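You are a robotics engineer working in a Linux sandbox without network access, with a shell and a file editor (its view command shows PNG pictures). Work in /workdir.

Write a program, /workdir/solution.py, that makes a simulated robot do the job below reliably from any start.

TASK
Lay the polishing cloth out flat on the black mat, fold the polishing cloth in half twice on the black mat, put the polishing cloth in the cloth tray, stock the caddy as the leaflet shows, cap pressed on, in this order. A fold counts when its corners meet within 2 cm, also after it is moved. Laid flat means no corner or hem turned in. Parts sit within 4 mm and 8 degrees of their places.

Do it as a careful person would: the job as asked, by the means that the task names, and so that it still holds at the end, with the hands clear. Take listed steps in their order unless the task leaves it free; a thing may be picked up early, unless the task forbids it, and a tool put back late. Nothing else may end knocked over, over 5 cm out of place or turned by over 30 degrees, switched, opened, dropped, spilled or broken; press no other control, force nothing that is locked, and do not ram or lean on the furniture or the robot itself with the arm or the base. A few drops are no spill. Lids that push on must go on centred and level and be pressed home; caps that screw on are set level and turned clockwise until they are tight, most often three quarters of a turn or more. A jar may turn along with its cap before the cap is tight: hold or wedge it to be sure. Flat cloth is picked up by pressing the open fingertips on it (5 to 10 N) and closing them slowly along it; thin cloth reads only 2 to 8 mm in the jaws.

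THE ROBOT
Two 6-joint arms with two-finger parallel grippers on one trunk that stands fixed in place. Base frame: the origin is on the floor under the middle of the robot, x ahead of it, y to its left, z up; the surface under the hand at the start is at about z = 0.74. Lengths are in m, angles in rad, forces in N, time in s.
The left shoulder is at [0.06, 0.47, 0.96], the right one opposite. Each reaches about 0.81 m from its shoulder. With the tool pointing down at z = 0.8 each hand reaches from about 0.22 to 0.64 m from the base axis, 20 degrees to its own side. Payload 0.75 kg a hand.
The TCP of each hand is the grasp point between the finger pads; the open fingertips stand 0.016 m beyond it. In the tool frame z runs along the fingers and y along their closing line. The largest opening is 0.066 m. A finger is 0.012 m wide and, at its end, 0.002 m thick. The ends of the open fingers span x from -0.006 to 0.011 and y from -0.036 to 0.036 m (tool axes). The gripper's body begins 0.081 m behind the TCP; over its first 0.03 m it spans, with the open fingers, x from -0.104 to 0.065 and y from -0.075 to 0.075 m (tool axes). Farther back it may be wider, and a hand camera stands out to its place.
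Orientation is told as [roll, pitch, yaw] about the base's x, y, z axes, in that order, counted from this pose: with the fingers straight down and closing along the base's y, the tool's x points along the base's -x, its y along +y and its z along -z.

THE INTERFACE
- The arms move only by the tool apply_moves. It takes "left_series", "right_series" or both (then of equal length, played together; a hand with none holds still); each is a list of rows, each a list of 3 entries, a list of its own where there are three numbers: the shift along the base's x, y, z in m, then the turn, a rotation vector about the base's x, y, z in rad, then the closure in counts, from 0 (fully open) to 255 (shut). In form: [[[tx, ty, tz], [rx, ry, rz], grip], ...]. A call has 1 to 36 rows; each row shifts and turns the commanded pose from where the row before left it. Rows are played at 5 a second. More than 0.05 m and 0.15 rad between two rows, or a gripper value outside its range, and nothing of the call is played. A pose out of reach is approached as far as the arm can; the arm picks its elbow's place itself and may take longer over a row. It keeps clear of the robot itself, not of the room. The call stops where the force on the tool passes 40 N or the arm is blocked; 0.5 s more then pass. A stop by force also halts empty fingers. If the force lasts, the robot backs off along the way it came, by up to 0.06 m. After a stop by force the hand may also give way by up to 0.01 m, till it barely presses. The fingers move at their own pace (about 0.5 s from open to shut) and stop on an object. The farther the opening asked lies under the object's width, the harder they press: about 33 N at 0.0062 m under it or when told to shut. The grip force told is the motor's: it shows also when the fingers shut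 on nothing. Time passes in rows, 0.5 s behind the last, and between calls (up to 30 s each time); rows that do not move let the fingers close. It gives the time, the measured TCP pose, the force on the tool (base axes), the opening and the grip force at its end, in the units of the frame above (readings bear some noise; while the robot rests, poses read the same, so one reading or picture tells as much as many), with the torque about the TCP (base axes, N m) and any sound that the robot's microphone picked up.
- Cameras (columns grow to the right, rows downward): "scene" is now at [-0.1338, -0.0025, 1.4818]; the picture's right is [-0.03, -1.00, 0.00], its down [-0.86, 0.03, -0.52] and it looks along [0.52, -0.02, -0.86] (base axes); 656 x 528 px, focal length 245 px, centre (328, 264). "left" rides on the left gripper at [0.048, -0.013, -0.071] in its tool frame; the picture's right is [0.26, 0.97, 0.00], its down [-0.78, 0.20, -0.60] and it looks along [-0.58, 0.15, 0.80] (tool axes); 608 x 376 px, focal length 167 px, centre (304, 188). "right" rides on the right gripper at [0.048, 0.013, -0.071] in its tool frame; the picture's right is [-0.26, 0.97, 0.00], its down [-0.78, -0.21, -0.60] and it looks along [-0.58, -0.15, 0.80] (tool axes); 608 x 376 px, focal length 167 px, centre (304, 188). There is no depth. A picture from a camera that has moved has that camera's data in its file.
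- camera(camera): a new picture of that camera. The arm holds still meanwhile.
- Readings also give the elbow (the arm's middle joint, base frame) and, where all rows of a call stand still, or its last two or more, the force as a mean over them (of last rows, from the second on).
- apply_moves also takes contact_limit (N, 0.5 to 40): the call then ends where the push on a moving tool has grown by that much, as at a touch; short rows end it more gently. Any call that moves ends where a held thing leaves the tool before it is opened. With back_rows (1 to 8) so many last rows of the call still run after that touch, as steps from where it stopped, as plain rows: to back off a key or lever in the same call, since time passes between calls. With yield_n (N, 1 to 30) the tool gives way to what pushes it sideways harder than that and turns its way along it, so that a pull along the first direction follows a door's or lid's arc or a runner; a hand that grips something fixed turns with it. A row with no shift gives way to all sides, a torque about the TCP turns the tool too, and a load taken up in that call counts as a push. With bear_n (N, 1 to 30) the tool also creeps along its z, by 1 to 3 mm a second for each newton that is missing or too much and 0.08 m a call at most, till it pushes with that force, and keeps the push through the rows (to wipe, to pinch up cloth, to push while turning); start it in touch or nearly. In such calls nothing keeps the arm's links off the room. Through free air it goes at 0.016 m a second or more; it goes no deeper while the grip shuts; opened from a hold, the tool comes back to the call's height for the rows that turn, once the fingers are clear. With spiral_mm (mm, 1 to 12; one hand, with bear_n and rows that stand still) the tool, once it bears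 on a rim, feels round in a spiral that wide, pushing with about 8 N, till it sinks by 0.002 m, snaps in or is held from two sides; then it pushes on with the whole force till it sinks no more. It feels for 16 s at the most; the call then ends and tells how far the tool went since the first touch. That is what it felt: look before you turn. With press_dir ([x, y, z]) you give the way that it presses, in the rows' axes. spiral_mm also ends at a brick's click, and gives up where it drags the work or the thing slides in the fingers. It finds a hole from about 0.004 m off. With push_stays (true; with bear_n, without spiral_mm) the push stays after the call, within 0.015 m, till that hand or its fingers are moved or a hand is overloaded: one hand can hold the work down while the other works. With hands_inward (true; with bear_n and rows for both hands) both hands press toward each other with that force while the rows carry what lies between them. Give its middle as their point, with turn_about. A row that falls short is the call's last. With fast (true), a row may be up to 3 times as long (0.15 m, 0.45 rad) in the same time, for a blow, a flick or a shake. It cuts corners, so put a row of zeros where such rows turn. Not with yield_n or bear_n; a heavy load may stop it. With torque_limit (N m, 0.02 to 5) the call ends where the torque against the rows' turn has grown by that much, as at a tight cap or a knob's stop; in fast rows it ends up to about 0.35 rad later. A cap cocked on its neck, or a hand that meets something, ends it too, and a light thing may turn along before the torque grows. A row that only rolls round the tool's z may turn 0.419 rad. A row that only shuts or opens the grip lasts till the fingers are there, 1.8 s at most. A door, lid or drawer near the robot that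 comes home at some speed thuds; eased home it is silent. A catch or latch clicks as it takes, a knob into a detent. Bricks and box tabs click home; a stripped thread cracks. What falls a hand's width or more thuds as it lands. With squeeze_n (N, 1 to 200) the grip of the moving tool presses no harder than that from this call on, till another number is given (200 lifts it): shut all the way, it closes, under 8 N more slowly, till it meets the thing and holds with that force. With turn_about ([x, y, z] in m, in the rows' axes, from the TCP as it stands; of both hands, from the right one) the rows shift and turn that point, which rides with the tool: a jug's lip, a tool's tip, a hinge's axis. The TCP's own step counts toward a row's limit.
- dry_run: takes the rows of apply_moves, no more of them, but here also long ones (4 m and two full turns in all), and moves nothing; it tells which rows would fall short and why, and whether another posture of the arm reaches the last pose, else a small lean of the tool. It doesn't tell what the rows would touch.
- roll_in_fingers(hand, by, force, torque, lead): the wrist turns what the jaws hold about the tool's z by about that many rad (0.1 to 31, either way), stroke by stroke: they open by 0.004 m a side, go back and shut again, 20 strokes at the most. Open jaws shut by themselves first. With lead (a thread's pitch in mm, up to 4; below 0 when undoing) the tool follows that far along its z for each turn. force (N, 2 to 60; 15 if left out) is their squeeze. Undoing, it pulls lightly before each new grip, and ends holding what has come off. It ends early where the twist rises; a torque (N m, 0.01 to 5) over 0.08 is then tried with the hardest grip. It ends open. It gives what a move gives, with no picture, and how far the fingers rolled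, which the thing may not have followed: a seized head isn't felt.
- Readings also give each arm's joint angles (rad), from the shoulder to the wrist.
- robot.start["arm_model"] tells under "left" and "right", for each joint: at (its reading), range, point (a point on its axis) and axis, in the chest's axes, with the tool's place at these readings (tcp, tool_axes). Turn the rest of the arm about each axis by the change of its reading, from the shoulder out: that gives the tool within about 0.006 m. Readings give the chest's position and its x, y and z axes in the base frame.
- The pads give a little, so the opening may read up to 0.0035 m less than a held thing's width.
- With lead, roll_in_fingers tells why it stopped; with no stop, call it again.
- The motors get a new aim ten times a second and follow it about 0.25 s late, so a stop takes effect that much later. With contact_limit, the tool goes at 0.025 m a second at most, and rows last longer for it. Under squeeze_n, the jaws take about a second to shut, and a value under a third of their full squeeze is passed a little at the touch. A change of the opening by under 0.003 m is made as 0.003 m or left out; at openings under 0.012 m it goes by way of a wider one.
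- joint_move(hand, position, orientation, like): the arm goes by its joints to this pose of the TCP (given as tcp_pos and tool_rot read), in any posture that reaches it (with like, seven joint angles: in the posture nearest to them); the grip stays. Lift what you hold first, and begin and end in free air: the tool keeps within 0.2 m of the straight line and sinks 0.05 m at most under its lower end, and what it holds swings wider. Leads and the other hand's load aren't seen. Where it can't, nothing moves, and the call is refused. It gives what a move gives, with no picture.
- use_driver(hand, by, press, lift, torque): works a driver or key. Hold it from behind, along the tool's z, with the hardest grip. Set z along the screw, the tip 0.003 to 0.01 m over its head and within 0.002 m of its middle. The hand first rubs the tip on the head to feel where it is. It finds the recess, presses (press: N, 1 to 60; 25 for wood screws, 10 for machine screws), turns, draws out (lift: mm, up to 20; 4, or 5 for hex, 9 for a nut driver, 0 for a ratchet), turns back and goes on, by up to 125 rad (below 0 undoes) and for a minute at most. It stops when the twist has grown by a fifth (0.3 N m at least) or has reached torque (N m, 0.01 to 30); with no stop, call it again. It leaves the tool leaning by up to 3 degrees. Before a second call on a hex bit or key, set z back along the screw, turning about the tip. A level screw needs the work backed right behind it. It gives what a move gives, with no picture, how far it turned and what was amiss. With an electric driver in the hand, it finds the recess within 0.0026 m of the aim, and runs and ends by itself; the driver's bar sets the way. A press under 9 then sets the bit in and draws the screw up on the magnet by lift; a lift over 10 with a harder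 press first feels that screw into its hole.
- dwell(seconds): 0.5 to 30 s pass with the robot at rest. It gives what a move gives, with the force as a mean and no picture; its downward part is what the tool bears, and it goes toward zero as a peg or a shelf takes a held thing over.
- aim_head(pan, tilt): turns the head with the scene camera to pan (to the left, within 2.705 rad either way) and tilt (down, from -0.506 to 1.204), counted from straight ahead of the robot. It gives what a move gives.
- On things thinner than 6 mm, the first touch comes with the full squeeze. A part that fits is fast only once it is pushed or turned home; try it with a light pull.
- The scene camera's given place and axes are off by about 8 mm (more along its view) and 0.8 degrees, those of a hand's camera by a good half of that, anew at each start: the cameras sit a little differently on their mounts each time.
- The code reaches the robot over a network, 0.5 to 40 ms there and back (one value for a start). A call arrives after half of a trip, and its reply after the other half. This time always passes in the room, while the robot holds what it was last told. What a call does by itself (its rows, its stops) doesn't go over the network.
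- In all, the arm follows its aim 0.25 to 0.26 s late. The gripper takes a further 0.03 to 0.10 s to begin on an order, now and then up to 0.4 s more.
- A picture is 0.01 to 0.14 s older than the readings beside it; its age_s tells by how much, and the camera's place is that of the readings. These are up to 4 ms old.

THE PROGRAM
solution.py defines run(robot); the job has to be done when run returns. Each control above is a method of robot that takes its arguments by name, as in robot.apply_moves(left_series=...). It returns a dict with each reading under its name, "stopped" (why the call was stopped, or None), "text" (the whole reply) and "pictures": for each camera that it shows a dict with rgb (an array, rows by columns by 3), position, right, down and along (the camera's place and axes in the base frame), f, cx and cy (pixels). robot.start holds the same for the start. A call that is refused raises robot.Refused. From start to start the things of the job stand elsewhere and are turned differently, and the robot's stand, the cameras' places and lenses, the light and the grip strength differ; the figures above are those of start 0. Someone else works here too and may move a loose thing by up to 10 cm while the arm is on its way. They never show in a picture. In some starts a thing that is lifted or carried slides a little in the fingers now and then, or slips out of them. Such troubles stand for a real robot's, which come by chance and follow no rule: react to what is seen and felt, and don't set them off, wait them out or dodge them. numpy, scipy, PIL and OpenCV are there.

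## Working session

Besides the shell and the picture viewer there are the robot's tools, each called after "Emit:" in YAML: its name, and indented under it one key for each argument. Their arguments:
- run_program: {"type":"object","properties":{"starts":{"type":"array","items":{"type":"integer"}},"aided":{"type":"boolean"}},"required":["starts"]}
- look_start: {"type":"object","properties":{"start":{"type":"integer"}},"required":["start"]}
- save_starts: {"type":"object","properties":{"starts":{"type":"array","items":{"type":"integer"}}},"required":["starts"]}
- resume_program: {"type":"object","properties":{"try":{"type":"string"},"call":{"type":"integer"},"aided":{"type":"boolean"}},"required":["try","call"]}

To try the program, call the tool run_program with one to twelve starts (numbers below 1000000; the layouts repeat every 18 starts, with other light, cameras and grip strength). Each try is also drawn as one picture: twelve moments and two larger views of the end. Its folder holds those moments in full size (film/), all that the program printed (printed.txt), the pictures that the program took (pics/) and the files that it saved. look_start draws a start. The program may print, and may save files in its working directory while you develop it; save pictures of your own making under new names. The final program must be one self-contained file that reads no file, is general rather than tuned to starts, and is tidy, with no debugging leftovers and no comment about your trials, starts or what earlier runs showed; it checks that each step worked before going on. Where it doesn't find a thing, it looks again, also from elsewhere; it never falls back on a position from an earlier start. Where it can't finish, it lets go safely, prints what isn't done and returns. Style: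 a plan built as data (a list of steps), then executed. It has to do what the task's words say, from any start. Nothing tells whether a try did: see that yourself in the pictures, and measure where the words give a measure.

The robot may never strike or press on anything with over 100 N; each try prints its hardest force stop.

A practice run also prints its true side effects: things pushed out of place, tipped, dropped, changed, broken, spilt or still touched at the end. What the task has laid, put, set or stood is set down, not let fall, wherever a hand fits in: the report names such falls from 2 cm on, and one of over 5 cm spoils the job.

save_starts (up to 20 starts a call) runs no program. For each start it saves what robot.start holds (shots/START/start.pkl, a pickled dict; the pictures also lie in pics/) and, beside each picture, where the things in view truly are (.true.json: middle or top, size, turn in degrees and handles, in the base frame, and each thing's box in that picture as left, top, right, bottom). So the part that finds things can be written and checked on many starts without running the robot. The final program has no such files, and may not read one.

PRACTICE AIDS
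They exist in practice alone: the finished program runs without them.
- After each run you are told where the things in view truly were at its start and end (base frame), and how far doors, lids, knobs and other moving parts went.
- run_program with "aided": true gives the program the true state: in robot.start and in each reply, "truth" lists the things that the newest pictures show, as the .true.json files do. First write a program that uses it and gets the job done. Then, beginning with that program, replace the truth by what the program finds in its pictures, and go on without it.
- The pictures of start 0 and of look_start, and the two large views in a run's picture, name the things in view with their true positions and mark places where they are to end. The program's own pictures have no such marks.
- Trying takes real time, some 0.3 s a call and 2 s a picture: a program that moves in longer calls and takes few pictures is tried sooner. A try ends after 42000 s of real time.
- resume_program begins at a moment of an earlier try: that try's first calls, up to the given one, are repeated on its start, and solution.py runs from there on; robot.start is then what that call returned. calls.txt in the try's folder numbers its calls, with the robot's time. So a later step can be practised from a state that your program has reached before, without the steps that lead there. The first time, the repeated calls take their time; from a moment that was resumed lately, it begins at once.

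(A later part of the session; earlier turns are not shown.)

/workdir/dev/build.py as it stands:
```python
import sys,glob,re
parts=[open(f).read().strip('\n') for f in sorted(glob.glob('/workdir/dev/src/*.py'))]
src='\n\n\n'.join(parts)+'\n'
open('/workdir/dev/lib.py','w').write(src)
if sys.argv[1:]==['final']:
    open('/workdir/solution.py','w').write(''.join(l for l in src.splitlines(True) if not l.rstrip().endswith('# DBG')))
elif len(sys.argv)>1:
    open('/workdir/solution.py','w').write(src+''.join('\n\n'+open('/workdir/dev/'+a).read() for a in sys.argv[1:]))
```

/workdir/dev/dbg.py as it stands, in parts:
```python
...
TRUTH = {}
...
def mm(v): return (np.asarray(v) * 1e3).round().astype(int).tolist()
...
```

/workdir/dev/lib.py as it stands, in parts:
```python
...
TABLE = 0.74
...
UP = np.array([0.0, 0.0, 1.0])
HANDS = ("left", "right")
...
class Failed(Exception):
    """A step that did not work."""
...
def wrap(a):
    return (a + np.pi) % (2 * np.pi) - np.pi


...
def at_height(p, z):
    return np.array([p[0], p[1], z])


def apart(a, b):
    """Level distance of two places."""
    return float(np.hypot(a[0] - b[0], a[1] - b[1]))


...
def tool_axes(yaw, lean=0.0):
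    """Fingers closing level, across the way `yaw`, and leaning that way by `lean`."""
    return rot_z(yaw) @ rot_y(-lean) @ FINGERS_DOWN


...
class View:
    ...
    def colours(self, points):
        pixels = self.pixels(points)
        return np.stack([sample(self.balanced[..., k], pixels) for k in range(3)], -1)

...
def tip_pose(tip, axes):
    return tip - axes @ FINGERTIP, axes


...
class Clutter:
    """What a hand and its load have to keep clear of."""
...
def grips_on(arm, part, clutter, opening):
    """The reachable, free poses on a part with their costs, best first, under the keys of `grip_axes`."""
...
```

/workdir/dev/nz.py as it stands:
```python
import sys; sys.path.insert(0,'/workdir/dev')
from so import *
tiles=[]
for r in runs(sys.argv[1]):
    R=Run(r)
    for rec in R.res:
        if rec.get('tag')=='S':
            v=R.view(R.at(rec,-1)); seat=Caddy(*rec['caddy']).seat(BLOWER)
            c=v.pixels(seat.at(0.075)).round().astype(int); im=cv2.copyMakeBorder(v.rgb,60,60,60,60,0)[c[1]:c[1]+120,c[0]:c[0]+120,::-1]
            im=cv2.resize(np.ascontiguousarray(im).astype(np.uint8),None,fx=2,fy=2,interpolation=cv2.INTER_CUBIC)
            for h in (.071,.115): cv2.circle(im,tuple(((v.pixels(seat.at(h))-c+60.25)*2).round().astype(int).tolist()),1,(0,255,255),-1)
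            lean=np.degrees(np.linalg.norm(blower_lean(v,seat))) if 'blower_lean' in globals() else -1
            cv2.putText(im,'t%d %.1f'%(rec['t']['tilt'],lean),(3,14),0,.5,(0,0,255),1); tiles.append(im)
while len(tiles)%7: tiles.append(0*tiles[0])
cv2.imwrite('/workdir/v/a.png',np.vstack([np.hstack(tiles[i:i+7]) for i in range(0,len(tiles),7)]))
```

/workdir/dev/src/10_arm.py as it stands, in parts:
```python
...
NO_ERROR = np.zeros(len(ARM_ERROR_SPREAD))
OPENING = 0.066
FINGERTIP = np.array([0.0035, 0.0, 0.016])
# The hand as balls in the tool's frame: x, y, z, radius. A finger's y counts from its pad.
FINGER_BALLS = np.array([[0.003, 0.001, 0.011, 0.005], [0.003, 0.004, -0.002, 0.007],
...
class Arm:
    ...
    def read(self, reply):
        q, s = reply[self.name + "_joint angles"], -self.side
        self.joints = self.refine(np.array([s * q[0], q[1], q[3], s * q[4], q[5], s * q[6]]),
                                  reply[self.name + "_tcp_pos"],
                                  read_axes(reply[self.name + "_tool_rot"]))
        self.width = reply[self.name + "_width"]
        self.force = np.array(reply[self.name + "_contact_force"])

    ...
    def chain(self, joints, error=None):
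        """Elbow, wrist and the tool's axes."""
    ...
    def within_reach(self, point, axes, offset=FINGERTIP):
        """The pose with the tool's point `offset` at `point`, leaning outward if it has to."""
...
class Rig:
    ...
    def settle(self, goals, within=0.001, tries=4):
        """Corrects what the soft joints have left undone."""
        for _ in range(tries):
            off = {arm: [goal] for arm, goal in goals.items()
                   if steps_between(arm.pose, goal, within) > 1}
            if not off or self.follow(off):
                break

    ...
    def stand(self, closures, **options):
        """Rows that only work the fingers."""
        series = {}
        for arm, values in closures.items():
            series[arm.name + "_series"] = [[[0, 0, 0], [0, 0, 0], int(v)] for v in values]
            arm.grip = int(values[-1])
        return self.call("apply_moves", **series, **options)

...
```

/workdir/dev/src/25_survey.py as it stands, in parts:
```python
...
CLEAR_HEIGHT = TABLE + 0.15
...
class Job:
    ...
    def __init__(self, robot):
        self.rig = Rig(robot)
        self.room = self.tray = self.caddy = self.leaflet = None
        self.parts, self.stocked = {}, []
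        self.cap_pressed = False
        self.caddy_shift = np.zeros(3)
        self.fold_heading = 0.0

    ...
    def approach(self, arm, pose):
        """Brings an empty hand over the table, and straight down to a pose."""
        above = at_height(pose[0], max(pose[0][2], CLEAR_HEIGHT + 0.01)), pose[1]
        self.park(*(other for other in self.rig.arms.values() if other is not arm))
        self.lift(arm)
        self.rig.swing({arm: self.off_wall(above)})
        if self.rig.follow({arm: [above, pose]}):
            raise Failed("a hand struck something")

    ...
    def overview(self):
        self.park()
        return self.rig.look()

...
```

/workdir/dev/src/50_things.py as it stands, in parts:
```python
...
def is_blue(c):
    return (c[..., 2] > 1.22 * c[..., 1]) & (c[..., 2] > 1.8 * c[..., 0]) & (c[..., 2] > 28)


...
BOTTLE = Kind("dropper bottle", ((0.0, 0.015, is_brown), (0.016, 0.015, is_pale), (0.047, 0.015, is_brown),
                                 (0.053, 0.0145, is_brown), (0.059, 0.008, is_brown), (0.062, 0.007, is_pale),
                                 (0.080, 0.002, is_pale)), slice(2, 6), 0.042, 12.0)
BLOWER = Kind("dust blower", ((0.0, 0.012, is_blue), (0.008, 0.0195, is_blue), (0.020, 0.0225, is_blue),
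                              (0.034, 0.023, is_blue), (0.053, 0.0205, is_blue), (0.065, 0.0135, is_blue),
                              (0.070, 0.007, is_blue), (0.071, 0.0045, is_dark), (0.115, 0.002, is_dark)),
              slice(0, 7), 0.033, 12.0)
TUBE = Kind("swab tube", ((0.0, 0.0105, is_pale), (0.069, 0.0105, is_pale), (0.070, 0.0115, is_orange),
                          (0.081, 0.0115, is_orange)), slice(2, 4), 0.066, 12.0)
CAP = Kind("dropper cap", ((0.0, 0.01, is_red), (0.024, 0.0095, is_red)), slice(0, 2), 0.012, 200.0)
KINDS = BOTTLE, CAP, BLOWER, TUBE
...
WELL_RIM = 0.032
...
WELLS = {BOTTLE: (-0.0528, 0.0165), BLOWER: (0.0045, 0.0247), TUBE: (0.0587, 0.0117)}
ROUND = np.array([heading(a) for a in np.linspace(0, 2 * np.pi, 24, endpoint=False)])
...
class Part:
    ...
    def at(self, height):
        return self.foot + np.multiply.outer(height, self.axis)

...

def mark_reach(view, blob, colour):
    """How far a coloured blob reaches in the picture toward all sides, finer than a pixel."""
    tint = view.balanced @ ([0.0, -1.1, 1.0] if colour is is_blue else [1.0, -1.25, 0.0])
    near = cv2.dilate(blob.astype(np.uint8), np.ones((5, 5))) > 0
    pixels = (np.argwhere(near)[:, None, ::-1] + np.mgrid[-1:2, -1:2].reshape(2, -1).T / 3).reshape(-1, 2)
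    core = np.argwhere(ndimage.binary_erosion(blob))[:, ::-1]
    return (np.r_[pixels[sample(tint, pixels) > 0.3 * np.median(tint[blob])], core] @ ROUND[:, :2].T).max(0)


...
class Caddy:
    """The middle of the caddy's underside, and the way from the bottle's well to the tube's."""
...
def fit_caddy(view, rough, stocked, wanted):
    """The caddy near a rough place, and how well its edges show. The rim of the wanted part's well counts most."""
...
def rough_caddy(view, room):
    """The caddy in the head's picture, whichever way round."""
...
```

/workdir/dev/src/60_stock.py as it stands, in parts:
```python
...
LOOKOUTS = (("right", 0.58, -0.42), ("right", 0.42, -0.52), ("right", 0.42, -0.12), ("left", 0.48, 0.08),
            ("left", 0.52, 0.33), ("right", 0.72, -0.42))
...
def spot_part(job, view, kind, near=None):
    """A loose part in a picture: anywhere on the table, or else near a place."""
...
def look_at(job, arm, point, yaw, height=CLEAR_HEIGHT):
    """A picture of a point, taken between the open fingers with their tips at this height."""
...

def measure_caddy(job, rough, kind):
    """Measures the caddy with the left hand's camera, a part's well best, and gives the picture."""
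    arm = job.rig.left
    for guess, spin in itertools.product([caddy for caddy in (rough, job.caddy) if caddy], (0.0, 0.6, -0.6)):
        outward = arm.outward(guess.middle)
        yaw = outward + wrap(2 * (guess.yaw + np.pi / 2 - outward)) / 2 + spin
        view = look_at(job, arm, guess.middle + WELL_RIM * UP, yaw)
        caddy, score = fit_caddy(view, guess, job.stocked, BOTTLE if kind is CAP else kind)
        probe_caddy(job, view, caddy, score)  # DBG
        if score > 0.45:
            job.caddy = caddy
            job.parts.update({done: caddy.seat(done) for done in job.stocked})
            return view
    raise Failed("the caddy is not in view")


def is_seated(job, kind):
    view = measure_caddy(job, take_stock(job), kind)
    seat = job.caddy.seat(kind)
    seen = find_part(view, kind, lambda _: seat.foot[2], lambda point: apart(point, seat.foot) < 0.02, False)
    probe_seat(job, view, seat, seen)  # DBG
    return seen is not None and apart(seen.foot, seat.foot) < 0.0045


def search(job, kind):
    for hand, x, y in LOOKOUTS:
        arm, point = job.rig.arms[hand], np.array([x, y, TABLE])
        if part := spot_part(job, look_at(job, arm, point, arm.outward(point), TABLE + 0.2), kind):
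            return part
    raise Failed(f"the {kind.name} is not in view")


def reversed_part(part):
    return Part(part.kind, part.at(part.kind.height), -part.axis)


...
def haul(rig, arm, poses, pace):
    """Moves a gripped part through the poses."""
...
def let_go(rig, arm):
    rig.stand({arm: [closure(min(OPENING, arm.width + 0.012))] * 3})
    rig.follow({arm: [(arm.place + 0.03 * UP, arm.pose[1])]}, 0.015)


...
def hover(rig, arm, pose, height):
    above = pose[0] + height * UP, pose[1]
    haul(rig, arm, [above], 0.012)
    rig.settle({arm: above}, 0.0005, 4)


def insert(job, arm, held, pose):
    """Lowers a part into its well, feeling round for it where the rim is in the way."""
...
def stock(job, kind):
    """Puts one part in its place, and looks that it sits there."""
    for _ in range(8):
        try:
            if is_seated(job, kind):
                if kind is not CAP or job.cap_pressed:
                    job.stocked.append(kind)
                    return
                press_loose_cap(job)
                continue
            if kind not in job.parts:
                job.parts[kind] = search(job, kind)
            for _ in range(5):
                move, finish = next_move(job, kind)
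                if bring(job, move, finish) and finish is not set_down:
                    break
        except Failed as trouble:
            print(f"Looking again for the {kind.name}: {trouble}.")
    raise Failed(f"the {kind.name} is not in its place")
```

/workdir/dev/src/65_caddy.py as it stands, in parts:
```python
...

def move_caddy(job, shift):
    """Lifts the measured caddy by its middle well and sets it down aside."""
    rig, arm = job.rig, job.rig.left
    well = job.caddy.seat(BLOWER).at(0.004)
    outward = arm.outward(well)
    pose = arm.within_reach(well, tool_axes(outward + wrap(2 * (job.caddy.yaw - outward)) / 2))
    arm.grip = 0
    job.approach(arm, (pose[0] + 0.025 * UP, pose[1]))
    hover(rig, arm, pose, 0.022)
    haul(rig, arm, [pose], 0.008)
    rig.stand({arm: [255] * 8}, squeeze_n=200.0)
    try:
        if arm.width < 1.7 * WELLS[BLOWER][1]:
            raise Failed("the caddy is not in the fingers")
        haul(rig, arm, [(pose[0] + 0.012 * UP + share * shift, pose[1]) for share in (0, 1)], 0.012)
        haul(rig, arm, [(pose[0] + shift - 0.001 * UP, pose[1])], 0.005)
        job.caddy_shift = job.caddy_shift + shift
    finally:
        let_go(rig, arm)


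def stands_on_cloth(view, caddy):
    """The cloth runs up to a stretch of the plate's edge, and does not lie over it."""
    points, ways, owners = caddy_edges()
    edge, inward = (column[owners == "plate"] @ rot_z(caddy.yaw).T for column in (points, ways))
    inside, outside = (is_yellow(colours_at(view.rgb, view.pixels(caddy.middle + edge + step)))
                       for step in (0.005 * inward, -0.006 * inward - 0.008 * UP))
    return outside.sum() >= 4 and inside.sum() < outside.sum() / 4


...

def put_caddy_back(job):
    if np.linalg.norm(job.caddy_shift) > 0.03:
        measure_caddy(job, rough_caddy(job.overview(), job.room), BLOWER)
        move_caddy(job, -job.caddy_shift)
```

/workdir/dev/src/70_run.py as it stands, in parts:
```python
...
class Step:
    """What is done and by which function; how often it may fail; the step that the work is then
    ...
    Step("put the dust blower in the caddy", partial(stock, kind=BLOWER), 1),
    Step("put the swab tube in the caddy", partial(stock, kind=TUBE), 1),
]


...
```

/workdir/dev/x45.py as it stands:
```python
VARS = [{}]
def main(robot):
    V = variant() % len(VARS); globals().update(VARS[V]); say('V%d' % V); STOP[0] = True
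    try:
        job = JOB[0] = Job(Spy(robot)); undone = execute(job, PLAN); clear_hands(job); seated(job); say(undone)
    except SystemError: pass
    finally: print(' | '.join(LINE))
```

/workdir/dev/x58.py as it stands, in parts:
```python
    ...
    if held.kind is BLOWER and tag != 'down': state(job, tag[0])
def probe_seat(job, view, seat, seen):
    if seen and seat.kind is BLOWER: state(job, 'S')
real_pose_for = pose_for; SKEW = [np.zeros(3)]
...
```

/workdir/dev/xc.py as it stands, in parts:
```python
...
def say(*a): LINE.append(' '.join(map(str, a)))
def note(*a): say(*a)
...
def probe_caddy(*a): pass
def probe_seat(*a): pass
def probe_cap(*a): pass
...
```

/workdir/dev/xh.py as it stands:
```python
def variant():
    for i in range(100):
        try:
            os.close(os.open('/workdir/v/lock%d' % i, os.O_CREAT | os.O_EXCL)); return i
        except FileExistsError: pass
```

Emit:
run_program:
  starts: [470,486,344]
  aided: true

```text
start 470: the program ran to its end; ended at 259 s after 205 calls; force stops 0; side effects: none; picture: runs/147_start470/film.png
truly, at the start (base frame, m): polishing cloth middle [0.363, 0.294, 0.754], its own corners [[0.311, 0.366, 0.741], [0.277, 0.201, 0.745], [0.458, 0.208, 0.755], [0.456, 0.375, 0.741]], 37% lying open; black mat top [0.455, -0.05, 0.742], turned -90.0 degrees; cloth tray top [0.396, -0.436, 0.744], turned -90.0 degrees; cleaning caddy middle [0.557, 0.181, 0.757], turned -103.0 degrees; dropper bottle middle [0.67, -0.318, 0.78], turned 177.0 degrees; dust blower middle [0.609, -0.573, 0.797], turned 76.0 degrees; swab tube middle [0.404, -0.581, 0.78], turned -71.0 degrees; dropper cap middle [0.636, -0.372, 0.75], turned -178.0 degrees; cloth tray middle [0.396, -0.436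, 0.752], turned -90.0 degrees
truly, at the end (base frame, m): polishing cloth middle [0.363, 0.294, 0.754], its own corners [[0.311, 0.366, 0.741], [0.277, 0.201, 0.745], [0.458, 0.208, 0.755], [0.456, 0.375, 0.741]], 37% lying open; black mat top [0.455, -0.05, 0.742], turned -90.0 degrees; cloth tray top [0.396, -0.436, 0.744], turned -90.0 degrees; cleaning caddy middle [0.576, 0.281, 0.756], turned -94.0 degrees; dropper bottle middle [0.67, -0.318, 0.78], turned 177.0 degrees; dust blower middle [0.609, -0.573, 0.797], turned 76.0 degrees; swab tube middle [0.404, -0.581, 0.78], turned -71.0 degrees; dropper cap middle [0.636, -0.372, 0.75], turned -178.0 degrees; leaflet middle [0.783, 0.201, 0.873], turned -84.0 degrees; cloth tray middle [0.396, -0.436, 0.752], turned -90.0 degrees
   [call 75 stopped: stopped in row 6 (left hand): the arm was blocked; the commanded pose is now the measured one]
fit 0.91 [0, 0] 0 w55 f7 | fit 0.91 [0, 0] 0 w55 f4 | a hand struck something 78 | fit 0.92 [0, 1] 0 w55 f2 | fit 0.92 [0, 1] 0 w55 f0 | fit 0.92 [0, 1] 0 w55 f5 | fit 0.91 [0, 0] 0 w30 f4 | a part slipped out of the fingers 162 | fit 0.91 [-1, 1] 0 w55 f8 | fit 0.92 [0, 0] 0 w55 f-1

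start 486: the program ran to its end; ended at 252 s after 204 calls; force stops 0; side effects: none; picture: runs/147_start486/film.png
truly, at the start (base frame, m): polishing cloth middle [0.363, 0.294, 0.754], its own corners [[0.311, 0.366, 0.741], [0.277, 0.201, 0.745], [0.458, 0.208, 0.755], [0.456, 0.375, 0.741]], 37% lying open; black mat top [0.455, -0.05, 0.742], turned -90.0 degrees; cloth tray top [0.365, -0.395, 0.744], turned -90.0 degrees; cleaning caddy middle [0.516, 0.227, 0.757], turned -81.0 degrees; dropper bottle middle [0.533, -0.288, 0.78], turned 96.0 degrees; dust blower middle [0.644, -0.338, 0.797], turned 45.0 degrees; swab tube middle [0.545, -0.378, 0.78], turned -37.0 degrees; dropper cap middle [0.367, -0.574, 0.75], turned 5.0 degrees; cloth tray middle [0.365, -0.395, 0.752], turned -90.0 degrees
truly, at the end (base frame, m): polishing cloth middle [0.363, 0.294, 0.754], its own corners [[0.311, 0.366, 0.741], [0.277, 0.201, 0.745], [0.458, 0.207, 0.755], [0.456, 0.375, 0.741]], 37% lying open; black mat top [0.455, -0.05, 0.742], turned -90.0 degrees; cloth tray top [0.365, -0.395, 0.744], turned -90.0 degrees; cleaning caddy middle [0.504, 0.233, 0.756], turned -83.0 degrees; dropper bottle middle [0.533, -0.288, 0.78], turned 96.0 degrees; dust blower middle [0.644, -0.338, 0.797], turned 45.0 degrees; swab tube middle [0.545, -0.378, 0.78], turned -37.0 degrees; dropper cap middle [0.367, -0.574, 0.75], turned 5.0 degrees; cloth tray middle [0.365, -0.395, 0.752], turned -90.0 degrees; leaflet middle [0.833, 0.037, 0.873], turned -92.0 degrees
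fit 0.86 [0, 1] 0 w55 f8 | fit 0.88 [0, 0] 0 w55 f10 | fit 0.88 [0, 1] 0 w55 f13 | fit 0.88 [0, 0] 0 w55 f0 | fit 0.88 [0, 1] 0 w55 f-3 | fit 0.88 [0, 1] 0 w55 f10 | fit 0.88 [0, 1] 0 w55 f3 | fit 0.88 [1, 1] 0 w55 f2

start 344: the program ran to its end; ended at 262 s after 204 calls; force stops 1, the hardest at 40 N; side effects: none; picture: runs/147_start344/film.png
truly, at the start (base frame, m): polishing cloth middle [0.363, 0.294, 0.754], its own corners [[0.311, 0.366, 0.741], [0.277, 0.201, 0.745], [0.458, 0.208, 0.755], [0.456, 0.375, 0.741]], 37% lying open; black mat top [0.455, -0.05, 0.742], turned -90.0 degrees; cloth tray top [0.396, -0.436, 0.744], turned -90.0 degrees; cleaning caddy middle [0.557, 0.181, 0.757], turned -103.0 degrees; dropper bottle middle [0.67, -0.318, 0.78], turned 177.0 degrees; dust blower middle [0.609, -0.573, 0.797], turned 76.0 degrees; swab tube middle [0.404, -0.581, 0.78], turned -71.0 degrees; dropper cap middle [0.636, -0.372, 0.75], turned -178.0 degrees; cloth tray middle [0.396, -0.436, 0.752], turned -90.0 degrees
truly, at the end (base frame, m): polishing cloth middle [0.363, 0.294, 0.754], its own corners [[0.311, 0.366, 0.741], [0.277, 0.201, 0.745], [0.458, 0.208, 0.755], [0.456, 0.375, 0.741]], 37% lying open; black mat top [0.455, -0.05, 0.742], turned -90.0 degrees; cloth tray top [0.396, -0.436, 0.744], turned -90.0 degrees; cleaning caddy middle [0.564, 0.244, 0.756], turned -102.0 degrees; dropper bottle middle [0.67, -0.318, 0.78], turned 177.0 degrees; dust blower middle [0.609, -0.573, 0.797], turned 76.0 degrees; swab tube middle [0.404, -0.581, 0.78], turned -71.0 degrees; dropper cap middle [0.636, -0.372, 0.75], turned -178.0 degrees; leaflet middle [0.783, 0.201, 0.873], turned -84.0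 degrees; cloth tray middle [0.396, -0.436, 0.752], turned -90.0 degrees
   [call 158 stopped: stopped in row 8 (left hand): the force on the tool passed its limit at 40 N (the readings are from after the stop); the commanded pose is now the mea]
fit 0.91 [0, 0] 0 w55 f6 | fit 0.91 [1, 1] 0 w55 f0 | fit 0.90 [1, 1] 1 w55 f0 | fit 0.91 [0, 1] 0 w55 f-1 | fit 0.91 [0, 0] 0 w55 f10 | fit 0.91 [0, 0] 0 w55 f5 | a hand struck something 161 | fit 0.91 [0, 0] 0 w55 f-4 | fit 0.90 [0, 1] 0 w55 f7
```

```bash
cd /workdir; python3 - <<'E'
import glob,cv2,numpy as np,os
t=[]
for r,ks in (('147_start470',(1,3,11)),('147_start344',(9,11,13))):
    fs=sorted(glob.glob(f'runs/{r}/pics/*_left.png'),key=lambda f:int(os.path.basename(f).split('_')[0]))[-16:]
    t.append(np.hstack([cv2.imread(fs[k])[:, 60:560] for k in ks]))
cv2.imwrite('v/a.png',np.vstack(t))
E
```

```text
(no output)
```

View /workdir/v/a.png

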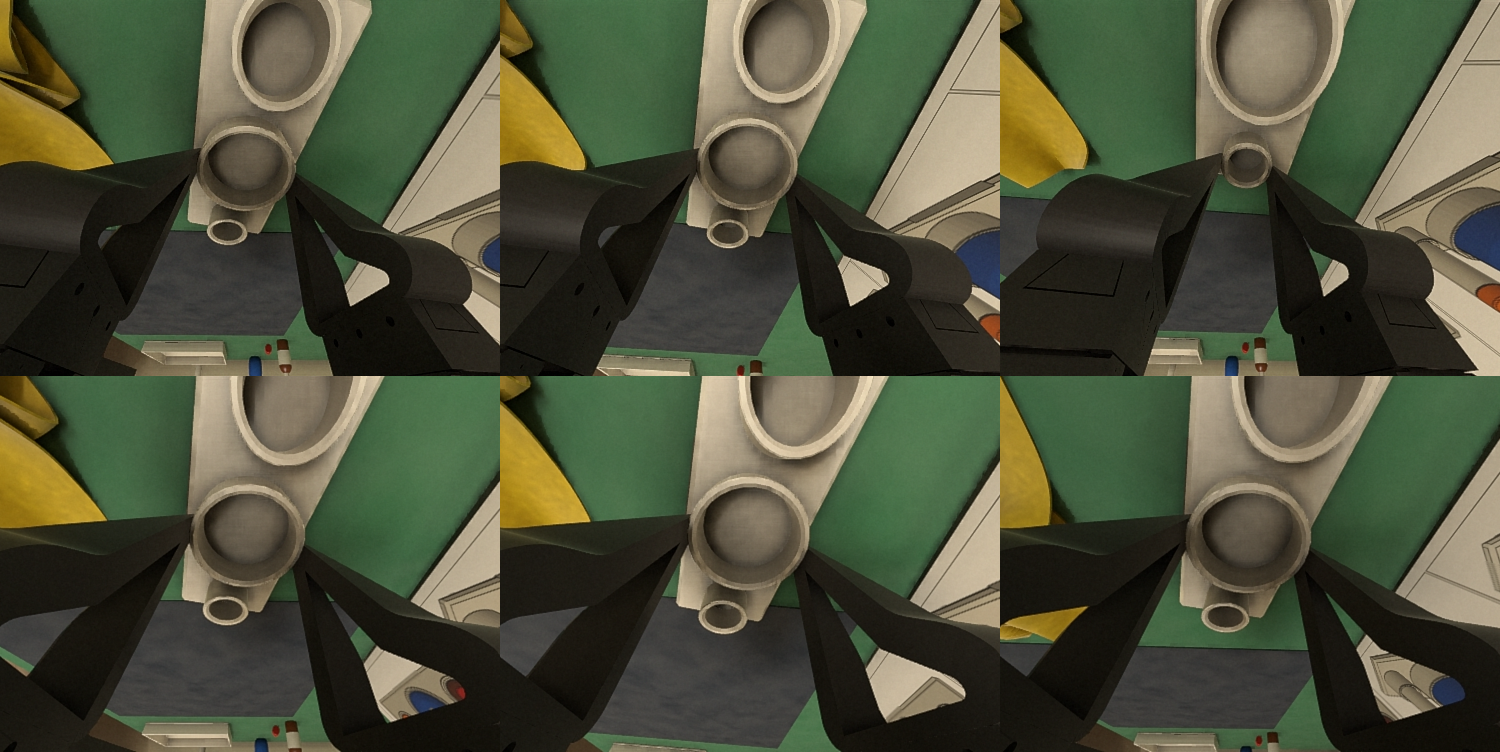

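```bash
cd /workdir; python3 - <<'E'
def edit(f, *pairs):
    p='/workdir/dev/src/'+f; s=open(p).read()
    for a,b in pairs:
        assert s.count(a)==1,(f,a,s.count(a)); s=s.replace(a,b)
    open(p,'w').write(s)
open('/workdir/dev/ed.py','w').write('''def edit(f, *pairs):
    p='/workdir/dev/src/'+f; s=open(p).read()
    for a,b in pairs:
        assert s.count(a)==1,(f,a,s.count(a)); s=s.replace(a,b)
    open(p,'w').write(s)
def swap(f, first, nxt, text):
    p='/workdir/dev/src/'+f; s=open(p).read(); a=s.index(first); b=s.index(nxt,a+1) if nxt else len(s)
    open(p,'w').write(s[:a]+text+s[b:])
''')
import sys; sys.path.insert(0,'/workdir/dev')
from ed import *
swap('65_caddy.py','def move_caddy','def stands_on_cloth','''def move_caddy(job, shift):
    """Lifts the measured caddy by its middle well and sets it down aside."""
    rig, arm = job.rig, job.rig.left
    well = job.caddy.seat(BLOWER).at(0.004)
    outward = arm.outward(well)
    axes = tool_axes(outward + wrap(2 * (job.caddy.yaw - outward)) / 2)
    lifted = [well + CADDY_LIFT * UP, well + shift + CADDY_LIFT * UP]
    for point in lifted:
        _, axes = arm.within_reach(point, axes)
    arm.grip = 0
    job.approach(arm, tip_pose(lifted[0], axes))
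    hover(rig, arm, tip_pose(well, axes), 0.022)
    haul(rig, arm, [tip_pose(well, axes)], 0.008)
    rig.stand({arm: [255] * 8}, squeeze_n=FULL_SQUEEZE)
    try:
        if arm.width < 1.7 * WELLS[BLOWER][1]:
            raise Failed("the caddy is not in the fingers")
        for point in lifted:
            haul(rig, arm, [tip_pose(point, axes)], 0.012)
        haul(rig, arm, [tip_pose(well + shift - 0.001 * UP, axes)], 0.005)
    finally:
        job.caddy = Caddy(job.caddy.middle + at_height(arm.tip - well, 0.0), job.caddy.yaw)
        let_go(rig, arm)


''')
swap('65_caddy.py','def put_caddy_back',None,'''def put_caddy_back(job):
    if job.caddy and apart(job.caddy.middle, job.caddy_home) > 0.02:
        measure_caddy(job, rough_caddy(job.overview(), job.room), BLOWER)
        move_caddy(job, job.caddy_home - job.caddy.middle)
''')
edit('65_caddy.py',("0.185])\n","0.185])\n# High enough for a drooping end to clear the mat's edge.\nCADDY_LIFT = 0.032\n"),
 ("    well = job.caddy.seat(BLOWER).at(0.004)\n","    if job.caddy_home is None:\n        job.caddy_home = job.caddy.middle\n    well = job.caddy.seat(BLOWER).at(0.004)\n"),
 ("if job.caddy and apart","if job.caddy_home is not None and apart"))
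edit('25_survey.py',("self.caddy = self.leaflet","self.caddy = self.caddy_home = self.leaflet"),("        self.caddy_shift = np.zeros(3)\n",""),
 ("above = at_height(pose[0], max(pose[0][2], CLEAR_HEIGHT + 0.01)), pose[1]","above = arm.within_reach(at_height(pose[0], max(pose[0][2], CLEAR_HEIGHT + 0.01)), pose[1], np.zeros(3))"))
edit('10_arm.py',("OPENING = 0.066\n","OPENING = 0.066\nFULL_SQUEEZE = 200.0\n"))
edit('50_things.py',("0.012, 200.0)","0.012, FULL_SQUEEZE)"),
 ("def mark_reach(",'''def nozzle_offset(view, blower):
    """How far the dark root of the blower's nozzle lies from its place on the blue bulb."""
    shifts = np.array([(x, y, 0.0) for x, y in itertools.product(np.arange(-0.014, 0.0145, 0.001), repeat=2)])
    rings = blower.at(0.071) + shifts[:, None, None] + np.multiply.outer([0.002, 0.0035, 0.006, 0.007], ROUND)
    return np.linalg.norm(shifts[np.argmax(is_blue(view.colours(rings)).mean(2) @ [-1, -1, 1, 1])])


def mark_reach('''))
swap('60_stock.py','def measure_caddy','def is_seated','''def lookout_views(job, hands=HANDS):
    """Pictures of the table from the hands, taken one by one as they are asked for."""
    for hand, x, y in LOOKOUTS:
        if hand in hands:
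            arm, point = job.rig.arms[hand], np.array([x, y, TABLE])
            yield look_at(job, arm, point, arm.outward(point), TABLE + 0.2)


def measure_caddy(job, rough, kind):
    """Measures the caddy with the left hand's camera, a part's well best, and gives the picture."""
    arm = job.rig.left
    elsewhere = (rough_caddy(view, job.room) for view in lookout_views(job, ["left"]))
    for guess in filter(None, itertools.chain([rough, job.caddy], elsewhere)):
        outward = arm.outward(guess.middle)
        for spin in (0.0, 0.6, -0.6):
            yaw = outward + wrap(2 * (guess.yaw + np.pi / 2 - outward)) / 2 + spin
            view = look_at(job, arm, guess.middle + WELL_RIM * UP, yaw)
            caddy, score = fit_caddy(view, guess, job.stocked, BOTTLE if kind is CAP else kind)
            probe_caddy(job, view, caddy, score)  # DBG
            if score > 0.45:
                job.caddy = caddy
                job.parts.update({done: caddy.seat(done) for done in job.stocked})
                return view
    raise Failed("the caddy is not in view")


''')
swap('60_stock.py','def search(','def reversed_part','''def search(job, kind):
    for view in lookout_views(job):
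        if part := spot_part(job, view, kind):
            return part
    raise Failed(f"the {kind.name} is not in view")


''')
edit('60_stock.py',("    for _ in range(8):\n        try:\n            if is_seated","    for attempt in range(8):\n        try:\n            if is_seated"),
 ("            if kind not in job.parts:\n","            if kind not in job.parts or attempt % 3 == 2:\n"),
 ('''    raise Failed(f"the {kind.name} is not in its place")
''','''    raise Failed(f"the {kind.name} is not in its place")


def right_blower(job):
    """The rubber bulb may cling to its well at a slant; lifted a little and let go, it stands up."""
    rig, arm = job.rig, job.rig.left
    for _ in range(4):
        view = measure_caddy(job, None, BLOWER)
        seat = job.caddy.seat(BLOWER)
        note('nozzle', mm(nozzle_offset(view, seat)))  # DBG
        if nozzle_offset(view, seat) < 0.0048:
            return
        grips = sum(grips_on(arm, seat, Clutter(job, BLOWER), OPENING).values(), [])
        if not grips:
            break
        _, pose = min(grips, key=first_item)
        job.approach(arm, pose)
        rig.settle({arm: pose})
        rig.stand({arm: [255] * 8}, squeeze_n=BLOWER.squeeze)
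        hover(rig, arm, pose, 0.002)
        let_go(rig, arm)
    raise Failed("the dust blower leans in its well")
'''))
edit('70_run.py',('''kind=TUBE), 1),
''','''kind=TUBE), 1),
    Step("stand the dust blower upright", right_blower, 1, needs="put the dust blower in the caddy"),
'''))
p='/workdir/dev/xc.py'; s=open(p).read()
s=s.replace("def probe_seat(*a): pass","def probe_seat(job, view, seat, seen):\n    if TRUTH.get(BLOWER.name, {}).get('tilt', 0) > 2: say('BT%d@%s' % (TRUTH[BLOWER.name]['tilt'], seat.kind.name[-4:]))")
open(p,'w').write(s)
E
sed -i "s/lean=np.degrees.*/lean=1e3*nozzle_offset(v,seat); print(rec['t']['tilt'],rec['d'],round(lean,1))/" dev/nz.py; python3 dev/build.py; python3 dev/nz.py '146*'; rm -f v/lock*; python3 dev/build.py dbg.py xh.py xc.py x45.py
```

```text
0 [1, 0, 0] 2.8
2 [-1, 0, 1] 2.2
0 [1, 0, 0] 2.2
0 [0, 0, 0] 1.0
0 [1, 0, 0] 1.0
0 [1, 0, 0] 1.0
0 [0, -1, 0] 1.0
0 [1, 0, 0] 1.0
0 [1, 0, 0] 1.0
0 [1, 1, 0] 1.0
0 [0, 1, 0] 1.4
0 [1, -1, 0] 1.4
5 [0, 2, 2] 4.1
0 [0, 1, 0] 1.0
```

```bash
cd /workdir; sed -i 's/seat) < 0.0048/seat) < 0.004/' dev/src/60_stock.py; python3 dev/build.py dbg.py xh.py xc.py x45.py
```

```text
(no output)
```

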